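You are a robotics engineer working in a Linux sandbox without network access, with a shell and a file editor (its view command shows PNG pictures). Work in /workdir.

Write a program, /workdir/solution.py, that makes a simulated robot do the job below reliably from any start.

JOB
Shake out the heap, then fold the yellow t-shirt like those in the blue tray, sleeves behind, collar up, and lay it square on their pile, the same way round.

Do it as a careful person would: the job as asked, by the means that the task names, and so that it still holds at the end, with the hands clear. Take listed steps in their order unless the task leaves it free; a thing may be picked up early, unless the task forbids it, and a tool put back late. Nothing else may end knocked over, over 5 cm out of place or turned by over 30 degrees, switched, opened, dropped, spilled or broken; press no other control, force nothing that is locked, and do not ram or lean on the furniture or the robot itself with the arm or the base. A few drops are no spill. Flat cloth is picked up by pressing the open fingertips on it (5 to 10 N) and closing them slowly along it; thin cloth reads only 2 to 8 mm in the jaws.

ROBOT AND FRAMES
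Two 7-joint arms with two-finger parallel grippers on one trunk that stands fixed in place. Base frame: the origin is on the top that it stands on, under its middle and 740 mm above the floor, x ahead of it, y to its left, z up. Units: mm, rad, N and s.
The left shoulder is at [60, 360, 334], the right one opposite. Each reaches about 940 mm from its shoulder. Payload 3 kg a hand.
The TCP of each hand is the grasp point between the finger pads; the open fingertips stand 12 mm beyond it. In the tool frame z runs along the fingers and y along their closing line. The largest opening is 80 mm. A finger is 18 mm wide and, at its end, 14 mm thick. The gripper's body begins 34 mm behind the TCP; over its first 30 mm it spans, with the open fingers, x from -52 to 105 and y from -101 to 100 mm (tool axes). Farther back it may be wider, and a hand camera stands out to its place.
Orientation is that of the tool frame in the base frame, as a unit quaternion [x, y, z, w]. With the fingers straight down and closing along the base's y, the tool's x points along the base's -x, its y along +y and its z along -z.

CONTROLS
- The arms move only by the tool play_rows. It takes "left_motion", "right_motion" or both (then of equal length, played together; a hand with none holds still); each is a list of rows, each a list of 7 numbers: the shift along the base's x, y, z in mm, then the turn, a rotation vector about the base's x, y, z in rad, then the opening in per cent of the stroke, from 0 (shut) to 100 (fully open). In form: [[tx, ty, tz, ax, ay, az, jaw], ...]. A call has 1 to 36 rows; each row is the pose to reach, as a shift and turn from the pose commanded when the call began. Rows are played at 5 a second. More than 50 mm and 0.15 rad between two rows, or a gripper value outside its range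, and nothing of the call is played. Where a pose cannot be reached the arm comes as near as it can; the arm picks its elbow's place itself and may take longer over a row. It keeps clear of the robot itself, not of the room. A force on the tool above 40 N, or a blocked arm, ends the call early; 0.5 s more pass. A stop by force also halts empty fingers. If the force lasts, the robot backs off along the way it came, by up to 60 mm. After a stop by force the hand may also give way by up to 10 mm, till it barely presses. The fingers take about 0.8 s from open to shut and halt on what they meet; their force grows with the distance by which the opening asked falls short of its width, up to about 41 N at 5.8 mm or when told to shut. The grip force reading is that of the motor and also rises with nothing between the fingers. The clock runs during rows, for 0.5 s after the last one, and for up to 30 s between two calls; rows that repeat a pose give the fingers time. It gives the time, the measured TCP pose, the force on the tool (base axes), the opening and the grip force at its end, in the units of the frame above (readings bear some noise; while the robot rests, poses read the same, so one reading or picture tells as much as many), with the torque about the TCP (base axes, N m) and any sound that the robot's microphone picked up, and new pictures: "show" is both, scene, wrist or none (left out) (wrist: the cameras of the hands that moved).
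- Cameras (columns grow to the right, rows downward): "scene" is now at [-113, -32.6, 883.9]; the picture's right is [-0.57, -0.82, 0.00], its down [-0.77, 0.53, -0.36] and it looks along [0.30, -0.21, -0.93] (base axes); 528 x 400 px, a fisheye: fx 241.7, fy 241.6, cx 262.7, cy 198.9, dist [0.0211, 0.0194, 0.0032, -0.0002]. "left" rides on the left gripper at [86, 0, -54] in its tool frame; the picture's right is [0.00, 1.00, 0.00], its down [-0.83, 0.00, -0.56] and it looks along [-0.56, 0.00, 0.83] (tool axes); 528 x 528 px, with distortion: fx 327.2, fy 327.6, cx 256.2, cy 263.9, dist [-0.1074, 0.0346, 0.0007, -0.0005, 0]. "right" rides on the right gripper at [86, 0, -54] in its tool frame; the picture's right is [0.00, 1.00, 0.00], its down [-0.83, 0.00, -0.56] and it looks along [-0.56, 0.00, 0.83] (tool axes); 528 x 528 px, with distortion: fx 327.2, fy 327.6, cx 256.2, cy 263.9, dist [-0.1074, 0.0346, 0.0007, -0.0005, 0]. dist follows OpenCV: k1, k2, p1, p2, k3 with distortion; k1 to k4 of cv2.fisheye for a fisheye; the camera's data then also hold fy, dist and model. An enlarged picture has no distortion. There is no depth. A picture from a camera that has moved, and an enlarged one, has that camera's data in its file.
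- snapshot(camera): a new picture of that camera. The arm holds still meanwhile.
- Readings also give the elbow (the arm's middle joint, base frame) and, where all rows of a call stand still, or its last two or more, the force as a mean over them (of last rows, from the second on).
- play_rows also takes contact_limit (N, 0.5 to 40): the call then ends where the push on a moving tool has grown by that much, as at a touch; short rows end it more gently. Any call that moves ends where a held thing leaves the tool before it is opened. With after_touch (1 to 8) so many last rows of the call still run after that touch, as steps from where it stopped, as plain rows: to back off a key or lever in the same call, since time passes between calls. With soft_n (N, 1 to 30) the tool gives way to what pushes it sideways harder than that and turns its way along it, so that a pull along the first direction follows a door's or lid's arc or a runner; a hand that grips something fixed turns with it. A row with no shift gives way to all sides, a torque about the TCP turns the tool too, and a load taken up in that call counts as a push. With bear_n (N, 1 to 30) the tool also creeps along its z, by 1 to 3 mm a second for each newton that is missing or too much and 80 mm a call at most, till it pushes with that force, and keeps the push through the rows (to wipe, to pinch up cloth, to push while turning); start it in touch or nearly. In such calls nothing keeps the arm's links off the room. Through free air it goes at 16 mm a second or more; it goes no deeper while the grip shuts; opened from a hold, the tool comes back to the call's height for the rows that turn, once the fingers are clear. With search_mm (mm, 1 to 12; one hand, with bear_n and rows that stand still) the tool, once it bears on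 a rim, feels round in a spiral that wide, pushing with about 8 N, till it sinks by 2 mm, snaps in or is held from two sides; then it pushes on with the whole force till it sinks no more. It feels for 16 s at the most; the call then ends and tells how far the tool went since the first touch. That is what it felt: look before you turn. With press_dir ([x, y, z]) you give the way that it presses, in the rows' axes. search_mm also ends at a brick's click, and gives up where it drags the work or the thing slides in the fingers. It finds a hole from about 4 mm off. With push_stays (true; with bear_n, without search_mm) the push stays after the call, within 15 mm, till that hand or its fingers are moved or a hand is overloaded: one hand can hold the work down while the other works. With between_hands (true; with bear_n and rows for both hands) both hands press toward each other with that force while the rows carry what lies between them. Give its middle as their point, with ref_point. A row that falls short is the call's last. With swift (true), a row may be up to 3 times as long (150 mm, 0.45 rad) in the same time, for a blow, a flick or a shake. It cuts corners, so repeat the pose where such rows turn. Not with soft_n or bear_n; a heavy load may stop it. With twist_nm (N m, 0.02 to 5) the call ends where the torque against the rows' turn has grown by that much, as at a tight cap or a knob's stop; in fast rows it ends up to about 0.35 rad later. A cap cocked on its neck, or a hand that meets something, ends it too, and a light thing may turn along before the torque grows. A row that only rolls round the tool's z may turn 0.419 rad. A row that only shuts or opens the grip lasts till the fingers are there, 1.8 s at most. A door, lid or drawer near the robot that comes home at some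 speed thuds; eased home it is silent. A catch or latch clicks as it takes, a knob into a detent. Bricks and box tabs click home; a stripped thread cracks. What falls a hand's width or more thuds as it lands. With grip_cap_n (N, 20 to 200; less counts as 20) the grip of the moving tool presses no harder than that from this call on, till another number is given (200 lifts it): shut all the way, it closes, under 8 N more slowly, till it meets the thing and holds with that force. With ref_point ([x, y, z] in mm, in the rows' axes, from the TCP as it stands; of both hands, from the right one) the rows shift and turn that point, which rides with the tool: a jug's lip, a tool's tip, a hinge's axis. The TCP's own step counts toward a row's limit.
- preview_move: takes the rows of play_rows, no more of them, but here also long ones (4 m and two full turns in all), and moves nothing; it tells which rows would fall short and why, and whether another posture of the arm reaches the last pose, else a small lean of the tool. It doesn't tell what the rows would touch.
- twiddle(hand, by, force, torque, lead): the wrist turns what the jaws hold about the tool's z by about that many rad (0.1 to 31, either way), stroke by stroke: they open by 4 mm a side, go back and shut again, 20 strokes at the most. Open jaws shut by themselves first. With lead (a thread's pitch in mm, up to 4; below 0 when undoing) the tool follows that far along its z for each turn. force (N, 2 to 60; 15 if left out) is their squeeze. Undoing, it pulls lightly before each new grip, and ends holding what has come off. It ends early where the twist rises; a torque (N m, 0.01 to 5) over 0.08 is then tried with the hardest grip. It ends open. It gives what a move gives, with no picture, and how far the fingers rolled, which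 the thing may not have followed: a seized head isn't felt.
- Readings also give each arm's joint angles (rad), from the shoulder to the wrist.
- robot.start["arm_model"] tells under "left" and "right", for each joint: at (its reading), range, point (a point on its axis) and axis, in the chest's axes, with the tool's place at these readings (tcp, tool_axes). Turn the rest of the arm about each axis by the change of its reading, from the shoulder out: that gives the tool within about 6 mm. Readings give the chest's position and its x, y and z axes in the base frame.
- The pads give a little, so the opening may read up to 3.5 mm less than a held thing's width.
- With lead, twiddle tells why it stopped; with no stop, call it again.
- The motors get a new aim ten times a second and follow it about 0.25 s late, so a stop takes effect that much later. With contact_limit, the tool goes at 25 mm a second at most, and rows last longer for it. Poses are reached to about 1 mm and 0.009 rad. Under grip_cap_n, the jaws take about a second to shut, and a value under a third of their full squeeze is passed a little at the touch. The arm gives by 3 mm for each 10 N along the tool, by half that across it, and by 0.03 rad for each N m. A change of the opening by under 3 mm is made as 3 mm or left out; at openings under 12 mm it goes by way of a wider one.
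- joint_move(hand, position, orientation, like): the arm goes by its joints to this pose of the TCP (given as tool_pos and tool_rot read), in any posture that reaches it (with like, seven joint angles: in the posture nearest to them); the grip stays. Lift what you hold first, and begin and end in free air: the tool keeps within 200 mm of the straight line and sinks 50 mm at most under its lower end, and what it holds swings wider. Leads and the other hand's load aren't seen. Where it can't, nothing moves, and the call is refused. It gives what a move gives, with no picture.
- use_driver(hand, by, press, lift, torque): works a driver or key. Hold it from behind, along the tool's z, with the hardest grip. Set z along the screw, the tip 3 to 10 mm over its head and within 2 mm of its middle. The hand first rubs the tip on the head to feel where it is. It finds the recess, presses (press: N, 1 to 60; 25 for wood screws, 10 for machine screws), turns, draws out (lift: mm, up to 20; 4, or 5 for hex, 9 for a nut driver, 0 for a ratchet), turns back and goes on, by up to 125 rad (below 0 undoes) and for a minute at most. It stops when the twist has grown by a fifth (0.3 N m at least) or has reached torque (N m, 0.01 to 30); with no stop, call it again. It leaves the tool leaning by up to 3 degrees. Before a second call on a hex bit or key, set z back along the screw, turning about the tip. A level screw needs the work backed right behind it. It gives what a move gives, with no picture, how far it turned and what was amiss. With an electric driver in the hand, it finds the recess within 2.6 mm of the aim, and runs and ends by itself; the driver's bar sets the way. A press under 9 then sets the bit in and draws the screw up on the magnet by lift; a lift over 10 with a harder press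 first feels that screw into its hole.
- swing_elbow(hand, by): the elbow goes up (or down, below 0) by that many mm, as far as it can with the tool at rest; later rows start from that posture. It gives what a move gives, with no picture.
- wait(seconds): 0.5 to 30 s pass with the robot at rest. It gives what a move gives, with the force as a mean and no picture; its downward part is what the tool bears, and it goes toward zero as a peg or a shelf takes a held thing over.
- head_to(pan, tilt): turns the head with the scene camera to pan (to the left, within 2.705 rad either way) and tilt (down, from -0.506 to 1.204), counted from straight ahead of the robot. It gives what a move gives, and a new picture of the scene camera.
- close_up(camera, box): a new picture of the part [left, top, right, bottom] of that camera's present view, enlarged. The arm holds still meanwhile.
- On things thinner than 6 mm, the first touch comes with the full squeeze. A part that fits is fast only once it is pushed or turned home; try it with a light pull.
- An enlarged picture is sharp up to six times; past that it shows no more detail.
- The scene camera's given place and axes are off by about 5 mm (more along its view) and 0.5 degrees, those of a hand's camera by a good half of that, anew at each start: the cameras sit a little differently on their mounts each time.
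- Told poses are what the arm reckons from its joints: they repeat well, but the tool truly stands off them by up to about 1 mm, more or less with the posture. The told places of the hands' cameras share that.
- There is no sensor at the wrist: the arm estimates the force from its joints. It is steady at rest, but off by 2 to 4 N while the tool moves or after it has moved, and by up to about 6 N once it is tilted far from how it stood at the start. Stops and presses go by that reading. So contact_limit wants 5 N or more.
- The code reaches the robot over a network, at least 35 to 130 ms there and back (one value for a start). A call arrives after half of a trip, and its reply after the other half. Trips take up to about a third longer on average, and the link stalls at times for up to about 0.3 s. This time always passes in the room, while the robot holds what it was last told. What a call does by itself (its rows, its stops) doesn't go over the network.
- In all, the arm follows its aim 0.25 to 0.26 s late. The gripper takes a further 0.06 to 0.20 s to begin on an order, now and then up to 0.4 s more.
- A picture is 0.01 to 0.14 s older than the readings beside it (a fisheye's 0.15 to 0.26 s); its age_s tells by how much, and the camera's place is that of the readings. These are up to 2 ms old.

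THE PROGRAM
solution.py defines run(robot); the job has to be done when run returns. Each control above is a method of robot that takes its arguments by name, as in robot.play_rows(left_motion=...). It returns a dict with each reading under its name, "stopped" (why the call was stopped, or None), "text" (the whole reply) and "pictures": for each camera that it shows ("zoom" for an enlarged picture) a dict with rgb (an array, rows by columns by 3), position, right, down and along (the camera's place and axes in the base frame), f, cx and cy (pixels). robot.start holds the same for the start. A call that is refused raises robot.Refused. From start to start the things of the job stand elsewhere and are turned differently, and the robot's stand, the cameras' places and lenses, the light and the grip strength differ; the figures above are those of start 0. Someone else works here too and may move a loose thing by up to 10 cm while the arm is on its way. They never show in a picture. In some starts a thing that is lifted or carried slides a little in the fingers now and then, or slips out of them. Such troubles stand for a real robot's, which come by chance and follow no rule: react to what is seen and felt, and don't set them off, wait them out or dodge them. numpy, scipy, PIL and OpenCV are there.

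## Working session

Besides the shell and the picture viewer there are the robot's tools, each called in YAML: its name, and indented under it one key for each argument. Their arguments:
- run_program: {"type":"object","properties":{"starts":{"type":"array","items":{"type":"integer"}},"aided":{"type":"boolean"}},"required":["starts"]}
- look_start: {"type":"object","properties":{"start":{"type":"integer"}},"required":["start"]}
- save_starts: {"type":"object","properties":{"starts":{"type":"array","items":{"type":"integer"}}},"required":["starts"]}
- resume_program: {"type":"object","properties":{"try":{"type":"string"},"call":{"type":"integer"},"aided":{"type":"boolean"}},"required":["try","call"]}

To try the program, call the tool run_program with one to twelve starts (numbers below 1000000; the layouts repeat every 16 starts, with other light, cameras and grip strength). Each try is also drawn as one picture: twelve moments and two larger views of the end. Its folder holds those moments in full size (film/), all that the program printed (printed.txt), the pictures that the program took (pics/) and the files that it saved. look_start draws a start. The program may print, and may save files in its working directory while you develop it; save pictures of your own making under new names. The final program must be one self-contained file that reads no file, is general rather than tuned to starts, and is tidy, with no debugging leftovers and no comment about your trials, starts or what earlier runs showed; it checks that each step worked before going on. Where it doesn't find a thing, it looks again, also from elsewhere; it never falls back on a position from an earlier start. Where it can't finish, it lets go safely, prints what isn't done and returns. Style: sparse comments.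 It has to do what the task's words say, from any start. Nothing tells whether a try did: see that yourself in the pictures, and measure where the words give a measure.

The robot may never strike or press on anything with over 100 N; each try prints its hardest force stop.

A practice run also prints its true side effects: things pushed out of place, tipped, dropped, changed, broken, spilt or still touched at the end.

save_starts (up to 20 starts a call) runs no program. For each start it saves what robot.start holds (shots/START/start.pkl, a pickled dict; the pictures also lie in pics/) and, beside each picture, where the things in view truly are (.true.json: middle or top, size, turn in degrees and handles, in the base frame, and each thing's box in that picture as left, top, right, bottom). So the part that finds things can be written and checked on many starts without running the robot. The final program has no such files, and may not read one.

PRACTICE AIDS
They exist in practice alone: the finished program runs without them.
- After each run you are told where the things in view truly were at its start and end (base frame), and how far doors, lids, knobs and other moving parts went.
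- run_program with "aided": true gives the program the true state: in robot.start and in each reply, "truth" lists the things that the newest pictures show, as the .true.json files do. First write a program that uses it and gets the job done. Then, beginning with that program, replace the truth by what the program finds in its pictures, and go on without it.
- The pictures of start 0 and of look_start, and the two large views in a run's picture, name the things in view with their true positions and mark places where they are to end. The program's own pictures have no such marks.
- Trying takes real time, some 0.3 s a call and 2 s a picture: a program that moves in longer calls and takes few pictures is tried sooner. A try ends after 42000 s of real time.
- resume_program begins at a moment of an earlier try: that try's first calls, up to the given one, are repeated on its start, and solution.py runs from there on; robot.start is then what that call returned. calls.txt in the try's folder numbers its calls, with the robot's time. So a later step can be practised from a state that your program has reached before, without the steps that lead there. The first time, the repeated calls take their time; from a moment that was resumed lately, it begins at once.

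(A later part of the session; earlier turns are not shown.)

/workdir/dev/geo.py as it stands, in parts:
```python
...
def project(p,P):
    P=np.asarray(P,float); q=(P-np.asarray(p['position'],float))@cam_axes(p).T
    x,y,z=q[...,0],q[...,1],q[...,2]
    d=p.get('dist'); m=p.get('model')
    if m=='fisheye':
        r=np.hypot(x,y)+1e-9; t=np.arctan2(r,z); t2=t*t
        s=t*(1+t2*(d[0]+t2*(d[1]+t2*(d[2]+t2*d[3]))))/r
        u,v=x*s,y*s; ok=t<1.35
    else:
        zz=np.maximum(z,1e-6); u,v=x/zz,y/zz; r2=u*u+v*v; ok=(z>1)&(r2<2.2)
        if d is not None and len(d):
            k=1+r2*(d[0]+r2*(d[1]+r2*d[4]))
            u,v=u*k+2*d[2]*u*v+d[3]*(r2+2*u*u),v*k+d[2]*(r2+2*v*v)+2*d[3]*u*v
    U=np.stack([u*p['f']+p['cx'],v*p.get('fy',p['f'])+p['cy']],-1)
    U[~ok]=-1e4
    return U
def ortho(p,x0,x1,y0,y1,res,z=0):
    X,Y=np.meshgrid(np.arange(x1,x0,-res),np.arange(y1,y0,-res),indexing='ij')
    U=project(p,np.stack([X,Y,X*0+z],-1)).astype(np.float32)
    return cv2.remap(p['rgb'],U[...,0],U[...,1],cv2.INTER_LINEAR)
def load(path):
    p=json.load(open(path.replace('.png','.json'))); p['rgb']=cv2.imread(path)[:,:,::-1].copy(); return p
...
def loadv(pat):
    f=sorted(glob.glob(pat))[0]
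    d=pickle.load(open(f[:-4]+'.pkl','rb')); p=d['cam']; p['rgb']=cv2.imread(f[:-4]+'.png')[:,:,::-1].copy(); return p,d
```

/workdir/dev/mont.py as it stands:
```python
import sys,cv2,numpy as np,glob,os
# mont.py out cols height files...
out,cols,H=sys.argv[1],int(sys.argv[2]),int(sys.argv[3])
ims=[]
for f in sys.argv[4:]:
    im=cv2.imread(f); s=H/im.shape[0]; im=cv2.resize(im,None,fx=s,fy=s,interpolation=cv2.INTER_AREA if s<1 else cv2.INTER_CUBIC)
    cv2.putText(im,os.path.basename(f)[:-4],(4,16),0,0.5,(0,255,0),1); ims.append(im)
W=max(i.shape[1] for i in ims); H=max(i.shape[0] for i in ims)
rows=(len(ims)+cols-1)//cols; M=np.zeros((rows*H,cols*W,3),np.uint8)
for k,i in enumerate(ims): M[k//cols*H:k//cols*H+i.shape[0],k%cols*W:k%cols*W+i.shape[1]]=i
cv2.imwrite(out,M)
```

```bash
cd /workdir; cat solution.py; ls runs/007_start10; ls runs
```

```text
import numpy as np, cv2, pickle, time
from scipy.spatial.transform import Rotation as Rot
DOWN=np.diag([-1.,1,-1]); HANDS=('left','right'); BASE={'left':np.array([60.,360]),'right':np.array([60.,-360])}
def Rz(a): return Rot.from_euler('z',a,degrees=True).as_matrix()
def Ry(a): return Rot.from_euler('y',a,degrees=True).as_matrix()
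def Rx(a): return Rot.from_euler('x',a,degrees=True).as_matrix()
def ori(yaw=0,pitch=0,roll=0): return Rz(yaw)@Ry(pitch)@Rx(roll)@DOWN
def V(*a): return np.hstack(a).astype(float)
def unit(v): return v/np.linalg.norm(v)
def ang(v): return np.degrees(np.arctan2(v[1],v[0]))
LOG=open('log.txt','w')
def log(*a): print(*a,file=LOG,flush=True)
class Bot:
    def __init__(s,robot):
        s.r=robot; s.last=robot.start; s.jaw={h:(100. if s.last[h+'_finger_gap']>60 else 0.) for h in HANDS}; s.t0=time.time(); s.n=0; s.k=0; s.truth=None; s.note(robot.start)
    def note(s,r):
        for t in r.get('truth') or []:
            if t['name']=='yellow t-shirt': s.truth=t
    def pos(s,h): return np.array(s.last[h+'_tool_pos'],float)
    def rot(s,h): return Rot.from_quat(s.last[h+'_tool_rot']).as_matrix()
    def call(s,name,**k):
        r=getattr(s.r,name)(**k); s.n+=1; s.note(r)
        if 'left_tool_pos' in r: s.last=r
        extra=[l for l in r.get('text','').split('\n') if l and not l.startswith(('left_','right_','clock','chest','head pan','left joints','right joints','pictures','truth','stops so far'))]
        if extra: log('  TEXT',name,' | '.join(extra)[:600])
        if r.get('stopped'): log('STOP',name,r['stopped'])
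        return r
    def go(s,step=48,hold=0,**kw):
        """each hand: list of waypoints (pos,R,jaw); None keeps. A 4th entry is the least number of rows."""
        T={h:kw.pop(h) for h in HANDS if h in kw}
        T={h:([t] if isinstance(t,tuple) else t) for h,t in T.items()}
        cur={h:(s.pos(h),s.rot(h),s.jaw[h]) for h in T}; out={h:[] for h in T}
        for i in range(max(len(t) for t in T.values())):
            n=1; seg={}
            for h,t in T.items():
                w=(list(t[i])+[None]*3)[:4] if i<len(t) else [None]*4
                p0,R0,j0=cur[h]
                p=p0 if w[0] is None else np.array(w[0],float); R=R0 if w[1] is None else w[1]; j=j0 if w[2] is None else w[2]
                rv=Rot.from_matrix(R@R0.T).as_rotvec(); seg[h]=(p0,p,R0,rv,j0,j); cur[h]=(p,R,j)
                n=max(n,w[3] or 1,int(np.ceil(np.linalg.norm(p-p0)/step)),int(np.ceil(np.linalg.norm(rv)/(0.135*max(1,step/48)))))
            for h,(p0,p,R0,rv,j0,j) in seg.items():
                out[h]+=[(p0+(p-p0)*k/n,Rot.from_rotvec(rv*k/n).as_matrix()@R0,j0+(j-j0)*k/n) for k in range(1,n+1)]
        for h in T: out[h]+=[out[h][-1]]*hold
        N=len(out[h])
        if step>48: kw['swift']=True
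        for a in range(0,N,36):
            A={}
            for h in T:
                p0,R0=s.pos(h),s.rot(h)
                A[h+'_motion']=[[float(v) for v in (*(p-p0),*Rot.from_matrix(R@R0.T).as_rotvec(),j)] for p,R,j in out[h][a:a+36]]
                s.jaw[h]=A[h+'_motion'][-1][6]
            r=s.call('play_rows',**A,**kw)
            if r.get('stopped'): break
        s.say()
        return r
    def say(s,tag=''):
        L=s.last
        log(s.n,tag,'t=%.1f real=%.0f'%(L['clock'],time.time()-s.t0),*[f"{h[0]}: {np.round(L[h+'_tool_pos']).astype(int).tolist()} F{L[h+'_ft_force']} gap {L[h+'_finger_gap']}" for h in HANDS])
    def cam_pose(s,target,dist,yaw,pitch):
        R=ori(yaw,pitch); al=R@np.array([-0.56,0,0.83])
        c=np.asarray(target,float)-al*dist
        return c-R@np.array([86,0,-54.]),R
    def shot(s,tag,cam,box=None):
        r=s.call('snapshot',camera=cam) if box is None else s.call('close_up',camera=cam,box=box)
        p=r['pictures'][cam if box is None else 'zoom']; s.k+=1
        cv2.imwrite(f'v{s.k:02d}_{tag}.png',p['rgb'][:,:,::-1])
        pickle.dump({'cam':{k:v for k,v in p.items() if k!='rgb'},'truth':s.truth,'last':{k:v for k,v in s.last.items() if k not in('pictures','text')}},open(f'v{s.k:02d}_{tag}.pkl','wb'))
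        t=s.truth or {}
        log('shot',s.k,tag,t.get('own_corners'),t.get('neck'),t.get('lies_open'),t.get('top_z'))
        return p
    def corners(s): return np.array(s.truth['own_corners'])
    def yaw_for(s,h,p,yaw):
        az=ang(np.asarray(p)[:2]-BASE[h]); mid=az+(-25 if h=='left' else 25)
        return mid+(yaw-mid+90)%180-90
import os
def run(robot):
    try: main(robot)
    except Exception:
        import traceback; log(traceback.format_exc()); print('EXC')
def main(robot):
    b=Bot(robot); c=np.array(b.truth['centre'])
    st=int(os.getcwd().split('start')[-1])
    var={10:(50,11,0,22,'none'),13:(50,15,7,22,'z'),7:(75,10,0,25,'x'),14:(35,12,0,28,'snap'),
         26:(60,10,0,18,'x'),29:(40,11,0,20,'snap'),23:(60,15,7,30,'none'),30:(90,11,0,30,'z')}[st]
    OPEN,ZC,BEAR,INSET,SHAKE=var; log(var)
    Z=[130,40,400,310]
    def pinch(h,p,y,retry=True):
        R=ori(b.yaw_for(h,p,y))
        b.go(**{h:[(V(p,110),R,OPEN),(V(p,30),None,None),(V(p,ZC),None,None,2)]})
        b.shot('down',h)
        if BEAR: b.go(**{h:[(None,None,None,2),(None,None,0,6)]},bear_n=BEAR)
        else: b.go(**{h:[(None,None,0,5)]})
        b.go(**{h:[(V(p,60),None,None,2)]})
        b.shot('pinched',h)
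        if b.last[h+'_finger_gap']<0.8:
            log('MISSED')
            if not retry: raise RuntimeError('missed')
            b.go(**{h:[(None,None,60),(V(p,16),None,None,2)]})
            b.go(**{h:[(None,None,None,3),(None,None,0,8)]},bear_n=9)
            b.go(**{h:[(V(p,60),None,None,2)]})
            b.shot('pinched',h)
            if b.last[h+'_finger_gap']<0.8: raise RuntimeError('missed')
    def shake():
        l,r=b.pos('left'),b.pos('right')
        if SHAKE=='none': return
        D={'z':[(0,0,90),(0,0,-30),(0,0,90),(0,0,-30),(0,0,0)],'x':[(70,0,0),(-60,0,0),(70,0,0),(-60,0,0),(0,0,0)],'snap':[(0,-70,60),(0,0,0),(0,-70,60),(0,0,0)]}[SHAKE]
        b.go(left=[(l+d,) for d in D],right=[(r+np.array(d)*[1,-1,1],) for d in D],step=140)
    def spread(w):
        b.shot('held','scene',Z)
        l,r=b.pos('left'),b.pos('right')
        b.go(left=[(l+[0,w,0],None,None,4)],right=[(r-[0,w,0],None,None,4)],contact_limit=5)
        l,r=b.pos('left'),b.pos('right')
        b.go(left=[(l-[0,5,0],)],right=[(r+[0,5,0],)])
        shake(); b.shot('spread','scene',Z)
    def lay(x0,x1):
        l,r=b.pos('left'),b.pos('right')
        H=l[2]-b.corners()[:,2].min(); log('H',H)
        P=[(x0,H+20),(x0+90,H-45),(x1,22)]
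        b.go(left=[([x,l[1],z],) for x,z in P],right=[([x,r[1],z],) for x,z in P])
    b.go(left=[([c[0],c[1],130],ori(0),60)],right=[([400,-200,330],),([380,-520,330],ori(0))])
    b.go(left=[([c[0],c[1],62],),(None,None,0)])
    b.go(left=[([c[0]+30,c[1]-50,300],),([430,-60,500],ori(-60))],step=90)
    b.call('head_to',pan=0.,tilt=0.95)
    b.shot('hang1','scene',Z)
    L=500-b.corners()[:,2].min()
    b.go(left=[([430,-60,L+15],),([430,40,L-60],),([430,200,L-200],)])
    b.go(right=b.cam_pose([430,-30,0],300,80,10))
    b.shot('tip1','right')
    C=b.corners(); i=np.argmin(C[:,1]+C[:,2]); d=unit(b.pos('left')[:2]-C[i,:2])
    pinch('right',C[i,:2]+d*INSET,ang(d))
    b.go(left=[(None,None,80),([430,300,300],),([400,480,330],ori(-30))])
    b.go(right=[([430,-20,300],),([430,30,665],ori(75))],step=80)
    b.shot('hang2','scene',[130,0,400,270])
    C=b.corners(); L=665-C[:,2].min(); i=np.argmin(C[:,2]); D=np.linalg.norm(C[i]-b.pos('right')); log('len',L,D,i)
    b.go(right=[([430,60,min(L+15,660)],),([430,-40,L-60],),([430,-200,L-200],)])
    b.go(left=b.cam_pose([430,30,0],300,-80,10))
    b.shot('tip2','left')
    C=b.corners(); d=unit(b.pos('right')[:2]-C[i,:2])
    pinch('left',C[i,:2]+d*INSET,ang(d))
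    w=(D-INSET-30)/2
    b.go(left=[([450,60,250],),([480,w,480],ori(-90))],right=[([450,-230,450],),([480,-w,480],ori(90))])
    spread(35)
    lay(320,680)
    C=b.corners()
    near={h:int(np.argmin(np.linalg.norm(C-b.pos(h),axis=1))) for h in HANDS}; log(near)
    f='right' if near['right']<2 else 'left'; k='left' if f=='right' else 'right'; sg=1 if f=='left' else -1
    b.go(**{f:[(None,None,60),(b.pos(f)+[0,0,120],),b.cam_pose([500,sg*30,0],600,-sg*60,15)]})
    b.shot('laid',f); b.shot('laids','scene',Z)
    C=b.corners(); j=5-near[k]
    if j>3: raise RuntimeError('two hems')
    d=unit((np.array(b.truth['neck'])+b.truth['centre'])[:2]/2-C[j,:2])
    pinch(f,C[j,:2]+d*INSET,ang(d))
    w=np.linalg.norm((b.pos('left')-b.pos('right'))[:2])/2-10
    b.go(left=[(b.pos('left')+[0,0,150],),([480,w,520],ori(-90))],right=[(b.pos('right')+[0,0,150],),([480,-w,520],ori(90))])
    spread(35)
    lay(260,660)
    b.go(left=[(None,None,60),(b.pos('left')+[0,0,120],),([420,480,330],ori(-30))],right=[(None,None,60),(b.pos('right')+[0,0,120],),b.cam_pose([470,0,0],620,60,15)])
    b.shot('flat','right'); b.shot('flatz','right',[80,20,450,390]); b.shot('flats','scene',Z)
calls.txt
film
film.png
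log.txt
pics
printed.txt
solution.py
v01_hang1.pkl
v01_hang1.png
v02_tip1.pkl
v02_tip1.png
v03_down.pkl
v03_down.png
v04_pinched.pkl
v04_pinched.png
v05_hang2.pkl
v05_hang2.png
v06_tip2.pkl
v06_tip2.png
v07_down.pkl
v07_down.png
v08_pinched.pkl
v08_pinched.png
v09_held.pkl
v09_held.png
v10_spread.pkl
v10_spread.png
v11_laid.pkl
v11_laid.png
v12_laids.pkl
v12_laids.png
v13_down.pkl
v13_down.png
v14_pinched.pkl
v14_pinched.png
v15_held.pkl
v15_held.png
v16_spread.pkl
v16_spread.png
v17_flat.pkl
v17_flat.png
v18_flatz.pkl
v18_flatz.png
v19_flats.pkl
v19_flats.png
002_start1
003_start10
004_start0
004_start13
004_start3
004_start6
005_start10
005_start13
005_start14
005_start7
006_start7
007_start10
007_start13
007_start14
007_start23
007_start26
007_start29
007_start30
007_start7
```

View /workdir/start0/pics/000_scene.png

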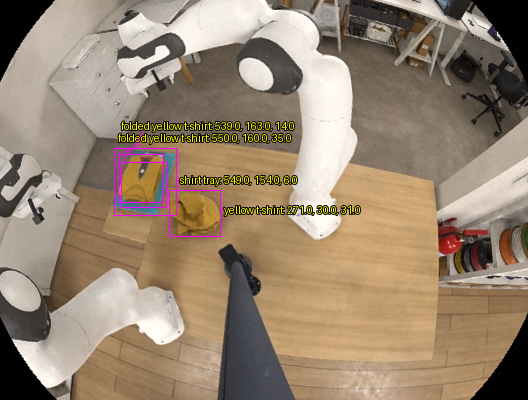

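```bash
cd /workdir; python3 dev/mont.py view/m.png 5 330 runs/007_start10/v01*.png runs/007_start10/v05*.png runs/007_start10/v10*.png runs/007_start10/v11*.png runs/007_start10/v16*.png runs/007_start10/v18*.png runs/007_start{13,14,23,26,29,30}/v*_laid.png runs/007_start{13,14,23,26,29,30}/v*_flatz.png 2>&1 | tail -2
```

```text
(no output)
```

View /workdir/view/m.png

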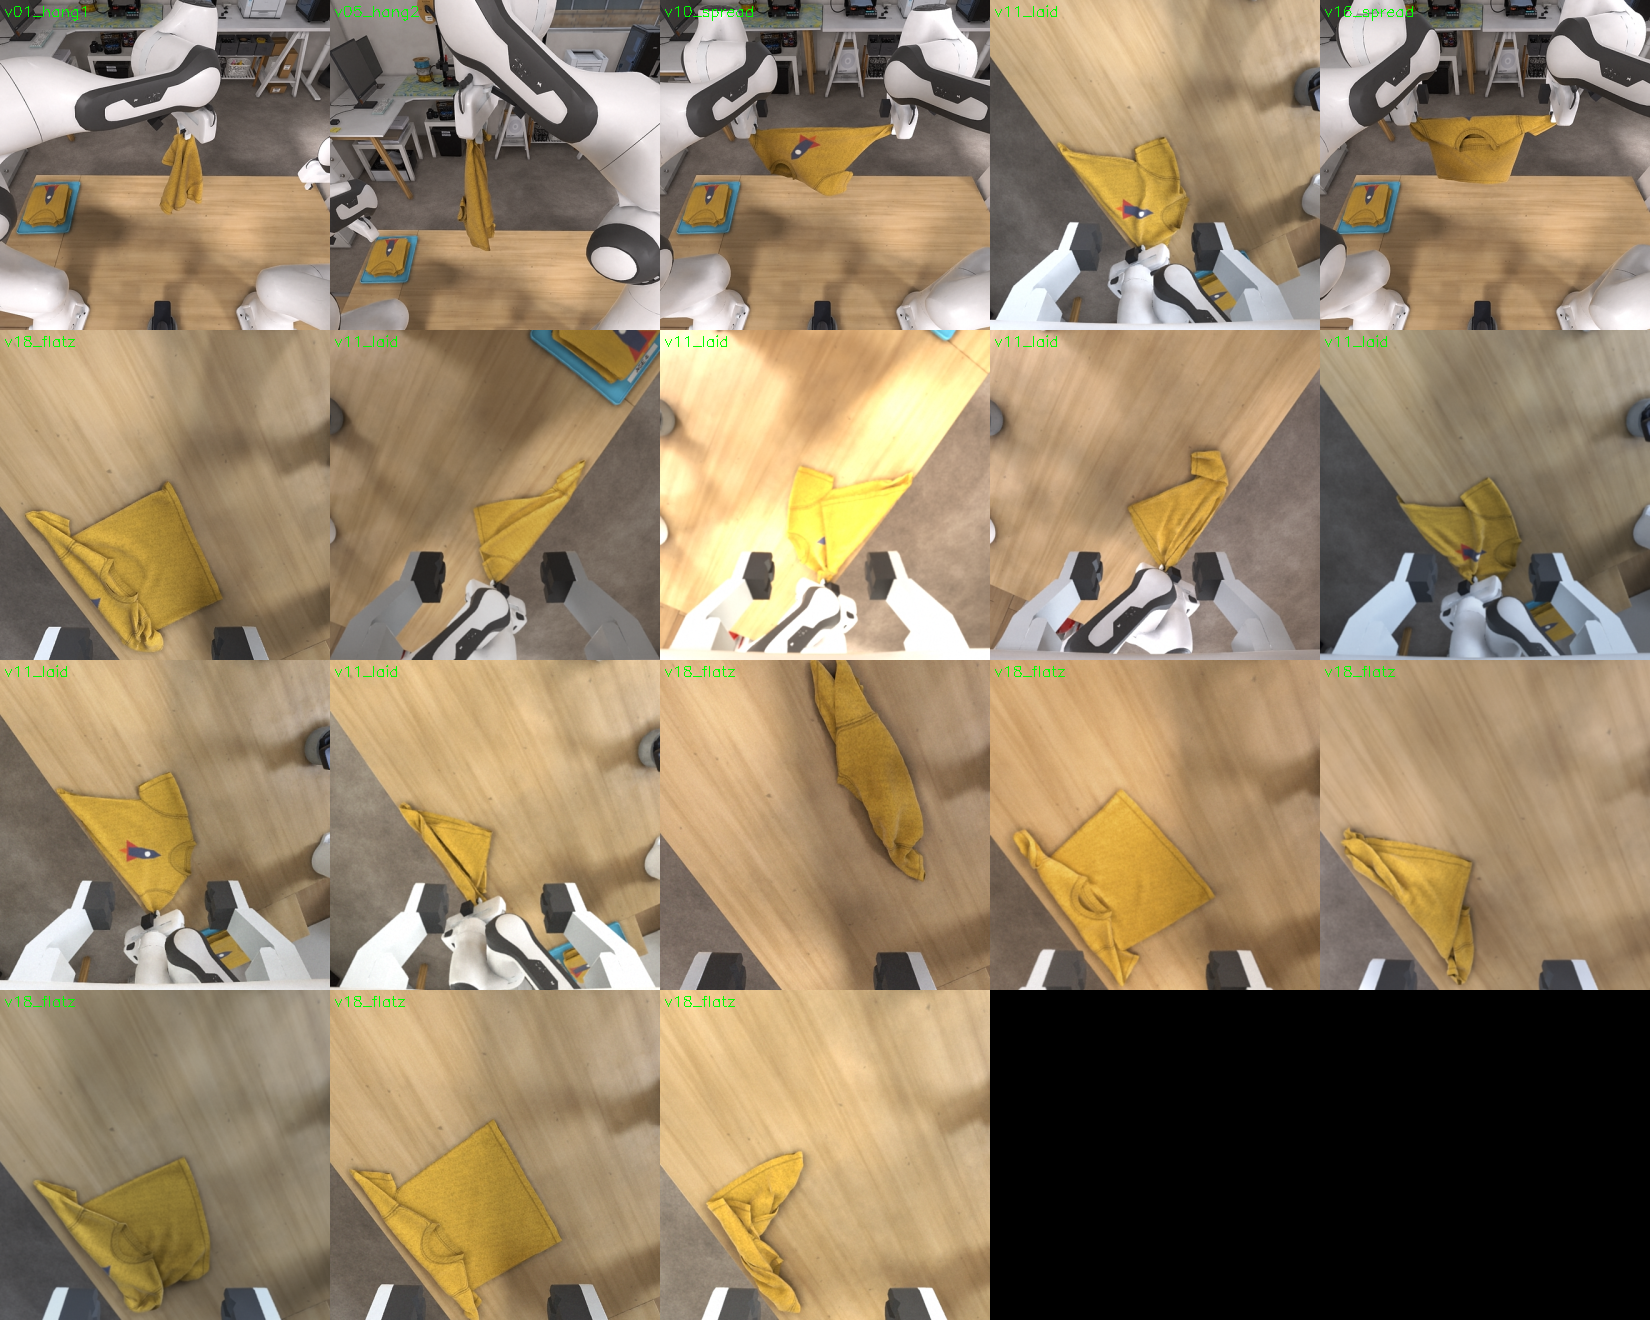

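```bash
cd /workdir; cat > dev/lay16.py <<'E'
import pickle,sys,cv2,numpy as np
sys.path.insert(0,'dev'); from geo import *
ims=[]
for s in range(16):
    d=pickle.load(open(f'shots/{s}/start.pkl','rb')); p=d['pictures']['scene']
    o=ortho(p,-200,1100,-850,850,4.2)[:,:,::-1].copy()
    def px(x,y): return (int((850-y)/4.2),int((1100-x)/4.2))
    for y in (360,-360): cv2.circle(o,px(60,y),int(800/4.2),(0,0,255),1); cv2.circle(o,px(60,y),int(290/4.2),(255,0,0),1)
    cv2.putText(o,f"{s} {np.round(d['head pan, tilt'],2)}",(4,16),0,0.5,(0,255,0),1); ims.append(o)
M=np.vstack([np.hstack(ims[i*4:i*4+4]) for i in range(4)]); cv2.imwrite('view/m.png',M); print(M.shape)
print([k for k in d.keys()]); print({k:v for k,v in p.items() if k!='rgb'})
for s in range(16):
    d=pickle.load(open(f'shots/{s}/start.pkl','rb')); print(s,d['left_tool_pos'],d['right_tool_pos'],np.round(d['pictures']['scene']['position']))
E
python3 dev/lay16.py
```

```text
(1240, 1620, 3)
['stopped', 'text', 'clock', 'left_tool_pos', 'left_tool_rot', 'left_ft_force', 'left_ft_torque', 'left_finger_gap', 'left_gripper_force', 'left_joint angles', 'left_elbow', 'right_tool_pos', 'right_tool_rot', 'right_ft_force', 'right_ft_torque', 'right_finger_gap', 'right_gripper_force', 'right_joint angles', 'right_elbow', 'chest position', 'chest axes', 'head pan, tilt', 'pictures', 'arm_model']
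{'position': array([-107.7,   23.3,  883.9]), 'right': array([ 0.4068, -0.9135,  0.    ]), 'down': array([-0.8514, -0.3792, -0.3624]), 'along': array([ 0.331 ,  0.1474, -0.932 ]), 'f': 241.7, 'cx': 262.7, 'cy': 198.9, 'fy': 241.6, 'dist': array([ 0.0211,  0.0194,  0.0032, -0.0002]), 'model': 'fisheye', 'age_s': 0.194}
0 [470.7, 436.9, 321.2] [632.1, -95.5, 337.6] [-113.  -33.  884.]
1 [550.3, -102.6, 325.6] [368.7, -390.7, 325.3] [-104.  -10.  884.]
2 [441.4, 506.6, 331.6] [483.1, 43.1, 365.4] [-90.  47. 914.]
3 [484.9, -24.7, 277.8] [432.5, -523.6, 312.2] [-91. -16. 896.]
4 [524.8, 20.7, 292.4] [367.7, -374.2, 277.2] [-93.  -4. 892.]
5 [349.0, 509.4, 324.0] [484.0, 30.0, 309.3] [-120.   68.  905.]
6 [437.0, 542.6, 368.9] [598.1, 22.0, 307.6] [-103.   -8.  884.]
7 [406.8, 520.5, 370.8] [628.6, 11.4, 325.9] [-131.   74.  908.]
8 [611.7, -3.4, 319.1] [366.8, -423.6, 337.0] [-78.  22. 915.]
9 [459.0, 490.8, 305.6] [551.7, 94.1, 323.1] [-107.   49.  898.]
10 [387.3, 548.9, 286.5] [647.7, 3.6, 320.7] [-97.  18. 891.]
11 [484.6, -25.7, 368.6] [413.8, -518.9, 371.8] [-106.   20.  884.]
12 [484.8, -23.9, 331.8] [411.1, -559.0, 299.1] [-118.  -39.  884.]
13 [325.5, 467.2, 370.6] [551.6, 95.6, 334.8] [-92.   9. 893.]
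14 [459.6, 489.8, 358.8] [484.6, 25.0, 355.1] [-129.   66.  898.]
15 [421.2, 548.0, 300.7] [555.7, 67.6, 291.8] [-108.   23.  884.]
```

View /workdir/view/m.png

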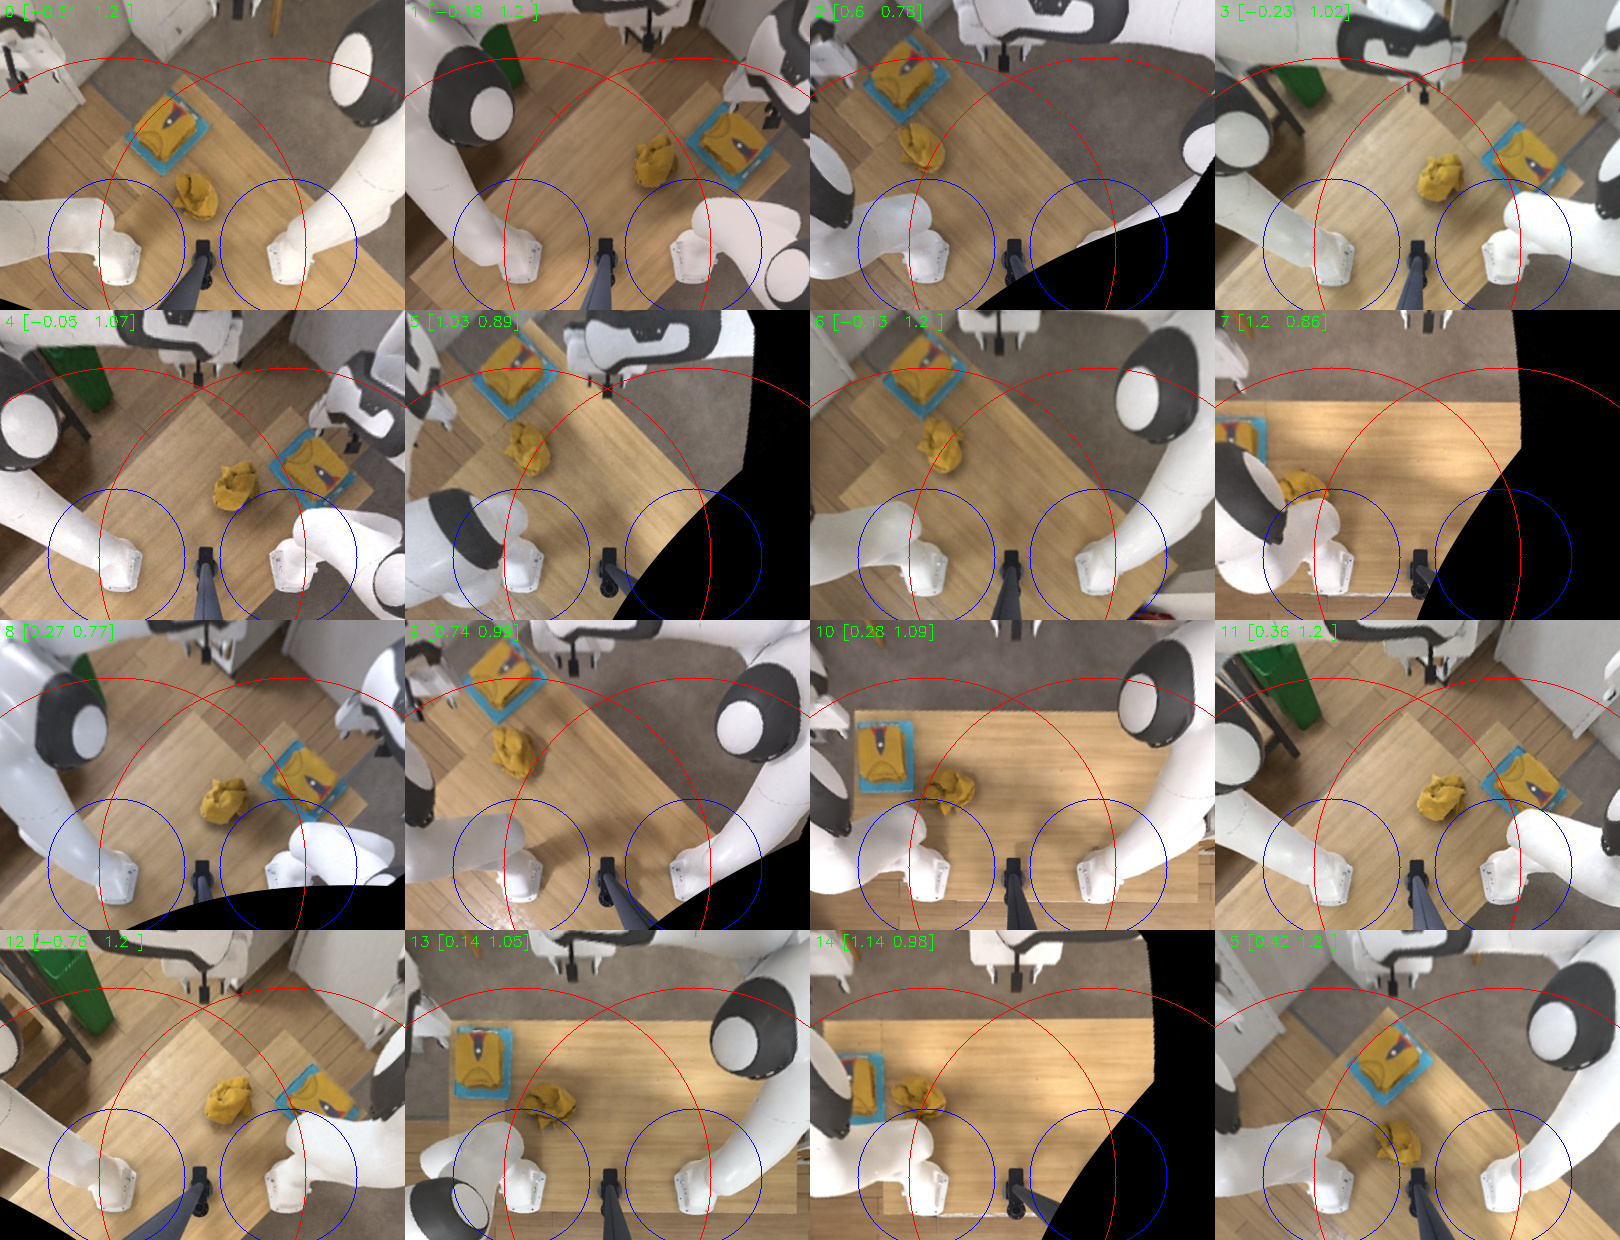

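```bash
cd /workdir; python3 - <<'E'
import pickle,numpy as np
d=pickle.load(open('shots/10/start.pkl','rb'))
for h in ('left','right'):
    m=d['arm_model'][h]; print(h); 
    for k,v in m.items(): print(' ',k,np.round(v,2).tolist() if not isinstance(v,str) else v)
print(d['pictures'].keys()); print({k:v for k,v in d['pictures']['left'].items() if k!='rgb'})
E
ls runs/007_start10/pics | head -8; head -c 900 runs/007_start10/calls.txt; echo; cat shots/10/pics/*scene*.true.json | head -c 1800; grep -m3 TEXT runs/007_start10/log.txt | cut -c1-300
```

```text
left
  at [-0.56, -0.47, 0.03, 2.67, 0.02, 0.94, -0.54]
  range [[-2.86, 2.86], [-1.73, 1.73], [-2.86, 2.86], [0.1, 3.04], [-2.86, 2.86], [-0.58, 3.12], [-3.65, 2.08]]
  point [[60.0, 360.0, 0.0], [60.0, 360.0, 0.0], [-61.1, 284.7, 282.0], [2.8, 321.2, 319.2], [311.7, 503.8, 159.5], [311.7, 503.8, 159.5], [387.3, 548.9, 52.6]]
  axis [[0.0, 0.0, -1.0], [-0.53, 0.85, 0.0], [0.38, 0.24, -0.89], [-0.5, 0.86, 0.01], [-0.69, -0.41, 0.59], [-0.51, 0.86, 0.0], [0.0, 0.0, 1.0]]
000_left.json
000_left.png
000_right.json
000_right.png
000_scene.json
000_scene.png
005_scene.json
005_scene.png
1 4.2 s play_rows
2 7.3 s play_rows
3 10.2 s play_rows
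4 11.6 s head_to
5 11.7 s close_up
6 14.7 s play_rows
7 18.3 s play_rows
8 18.4 s snapshot
9 20.5 s play_rows
10 20.6 s snapshot
11 22.8 s play_rows
12 24.6 s play_rows
13 24.7 s snapshot
14 27.9 s play_rows
15 30.8 s play_rows
16 31.0 s close_up
17 34.2 s play_rows
18 37.4 s play_rows
19 37.5 s snapshot
20 39.7 s play_rows
21 39.9 s snapshot
22 42.2 s play_rows
23 44.0 s play_rows
24 44.1 s snapshot
25 47.0 s play_rows
26 47.1 s close_up
27 48.5 s play_rows
28 49.3 s play_rows
29 49.5 s close_up
30 54.1 s play_rows
31 58.1 s play_rows
32 58.3 s snapshot
33 58.4 s close_up
34 61.7 s play_rows
35 61.8 s snapshot
36 64.6 s play_rows
37 65.7 s play_rows
38 65.8 s snapshot
39 69.2 s play_rows
40 69.3 s close_up
41 71.8 s play_rows
42 72.6 s play_rows
43 72.7 s close_up
44 77.3 s play_rows
45 82.1 s play_rows
46 82.2 s snapshot
47 82.4 s 
{"time_s": 0.0, "things": [{"name": "yellow t-shirt", "centre": [364.0, 270.0, 31.0], "corners": [[454.0, 319.0, 13.0], [362.0, 388.0, 3.0], [261.0, 283.0, 17.0], [383.0, 159.0, 49.0]], "top_z": 96.0, "own_corners": [[325.0, 289.0, 2.0], [385.0, 294.0, 1.0], [441.0, 322.0, 1.0], [327.0, 223.0, 1.0]], "lies_open": 0.2, "neck": [422.0, 267.0, 22.0], "box": [212, 167, 264, 208]}, {"name": "folded yellow t-shirt", "centre": [509.0, 543.0, 35.0], "size": [189.0, 229.0, 21.0], "yaw": 93.0, "tilt": 0, "foot_top_z": [25.0, 46.0], "box": [171, 128, 218, 167]}, {"name": "folded yellow t-shirt", "centre": [497.0, 537.0, 14.0], "size": [189.0, 229.0, 21.0], "yaw": 91.0, "tilt": 0, "foot_top_z": [2.0, 26.0], "box": [172, 136, 220, 171]}, {"name": "shirt tray", "centre": [512.0, 538.0, 6.0], "size": [230.0, 290.0, 12.0], "yaw": 92.0, "tilt": 0, "foot_top_z": [0.0, 12.0], "box": [165, 124, 228, 179]}]}  TEXT close_up 1.51 times; it has an f, cx and cy of its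 own
  TEXT snapshot taken
  TEXT snapshot takenTraceback (most recent call last):
  File "<stdin>", line 5, in <module>
    return _wrapfunc(a, 'round', decimals=decimals, out=out)
    return _wrapit(obj, method, *args, **kwds)
    result = getattr(arr, method)(*args, **kwds)
numpy._core._exceptions._UFuncOutputCastingError: Cannot cast ufunc 'multiply' output from dtype('float64') to dtype('bool') with casting rule 'same_kind'
```

```bash
cd /workdir; cat > dev/t1.py <<'E'
import sys; sys.path.insert(0,'dev'); from geo import *
ims=[]
for s,t in [(10,'laid'),(14,'laid'),(26,'laid'),(29,'laid'),(10,'flatz'),(29,'flatz')]:
    p,d=loadv(f'runs/007_start{s}/v*_{t}.pkl')
    o=ortho(p,170,770,-320,320,1.2,3)[:,:,::-1].copy(); ims.append(o)
cv2.imwrite('view/m.png',np.vstack([np.hstack(ims[:3]),np.hstack(ims[3:])]))
E
python3 dev/t1.py
```

```text
(no output)
```

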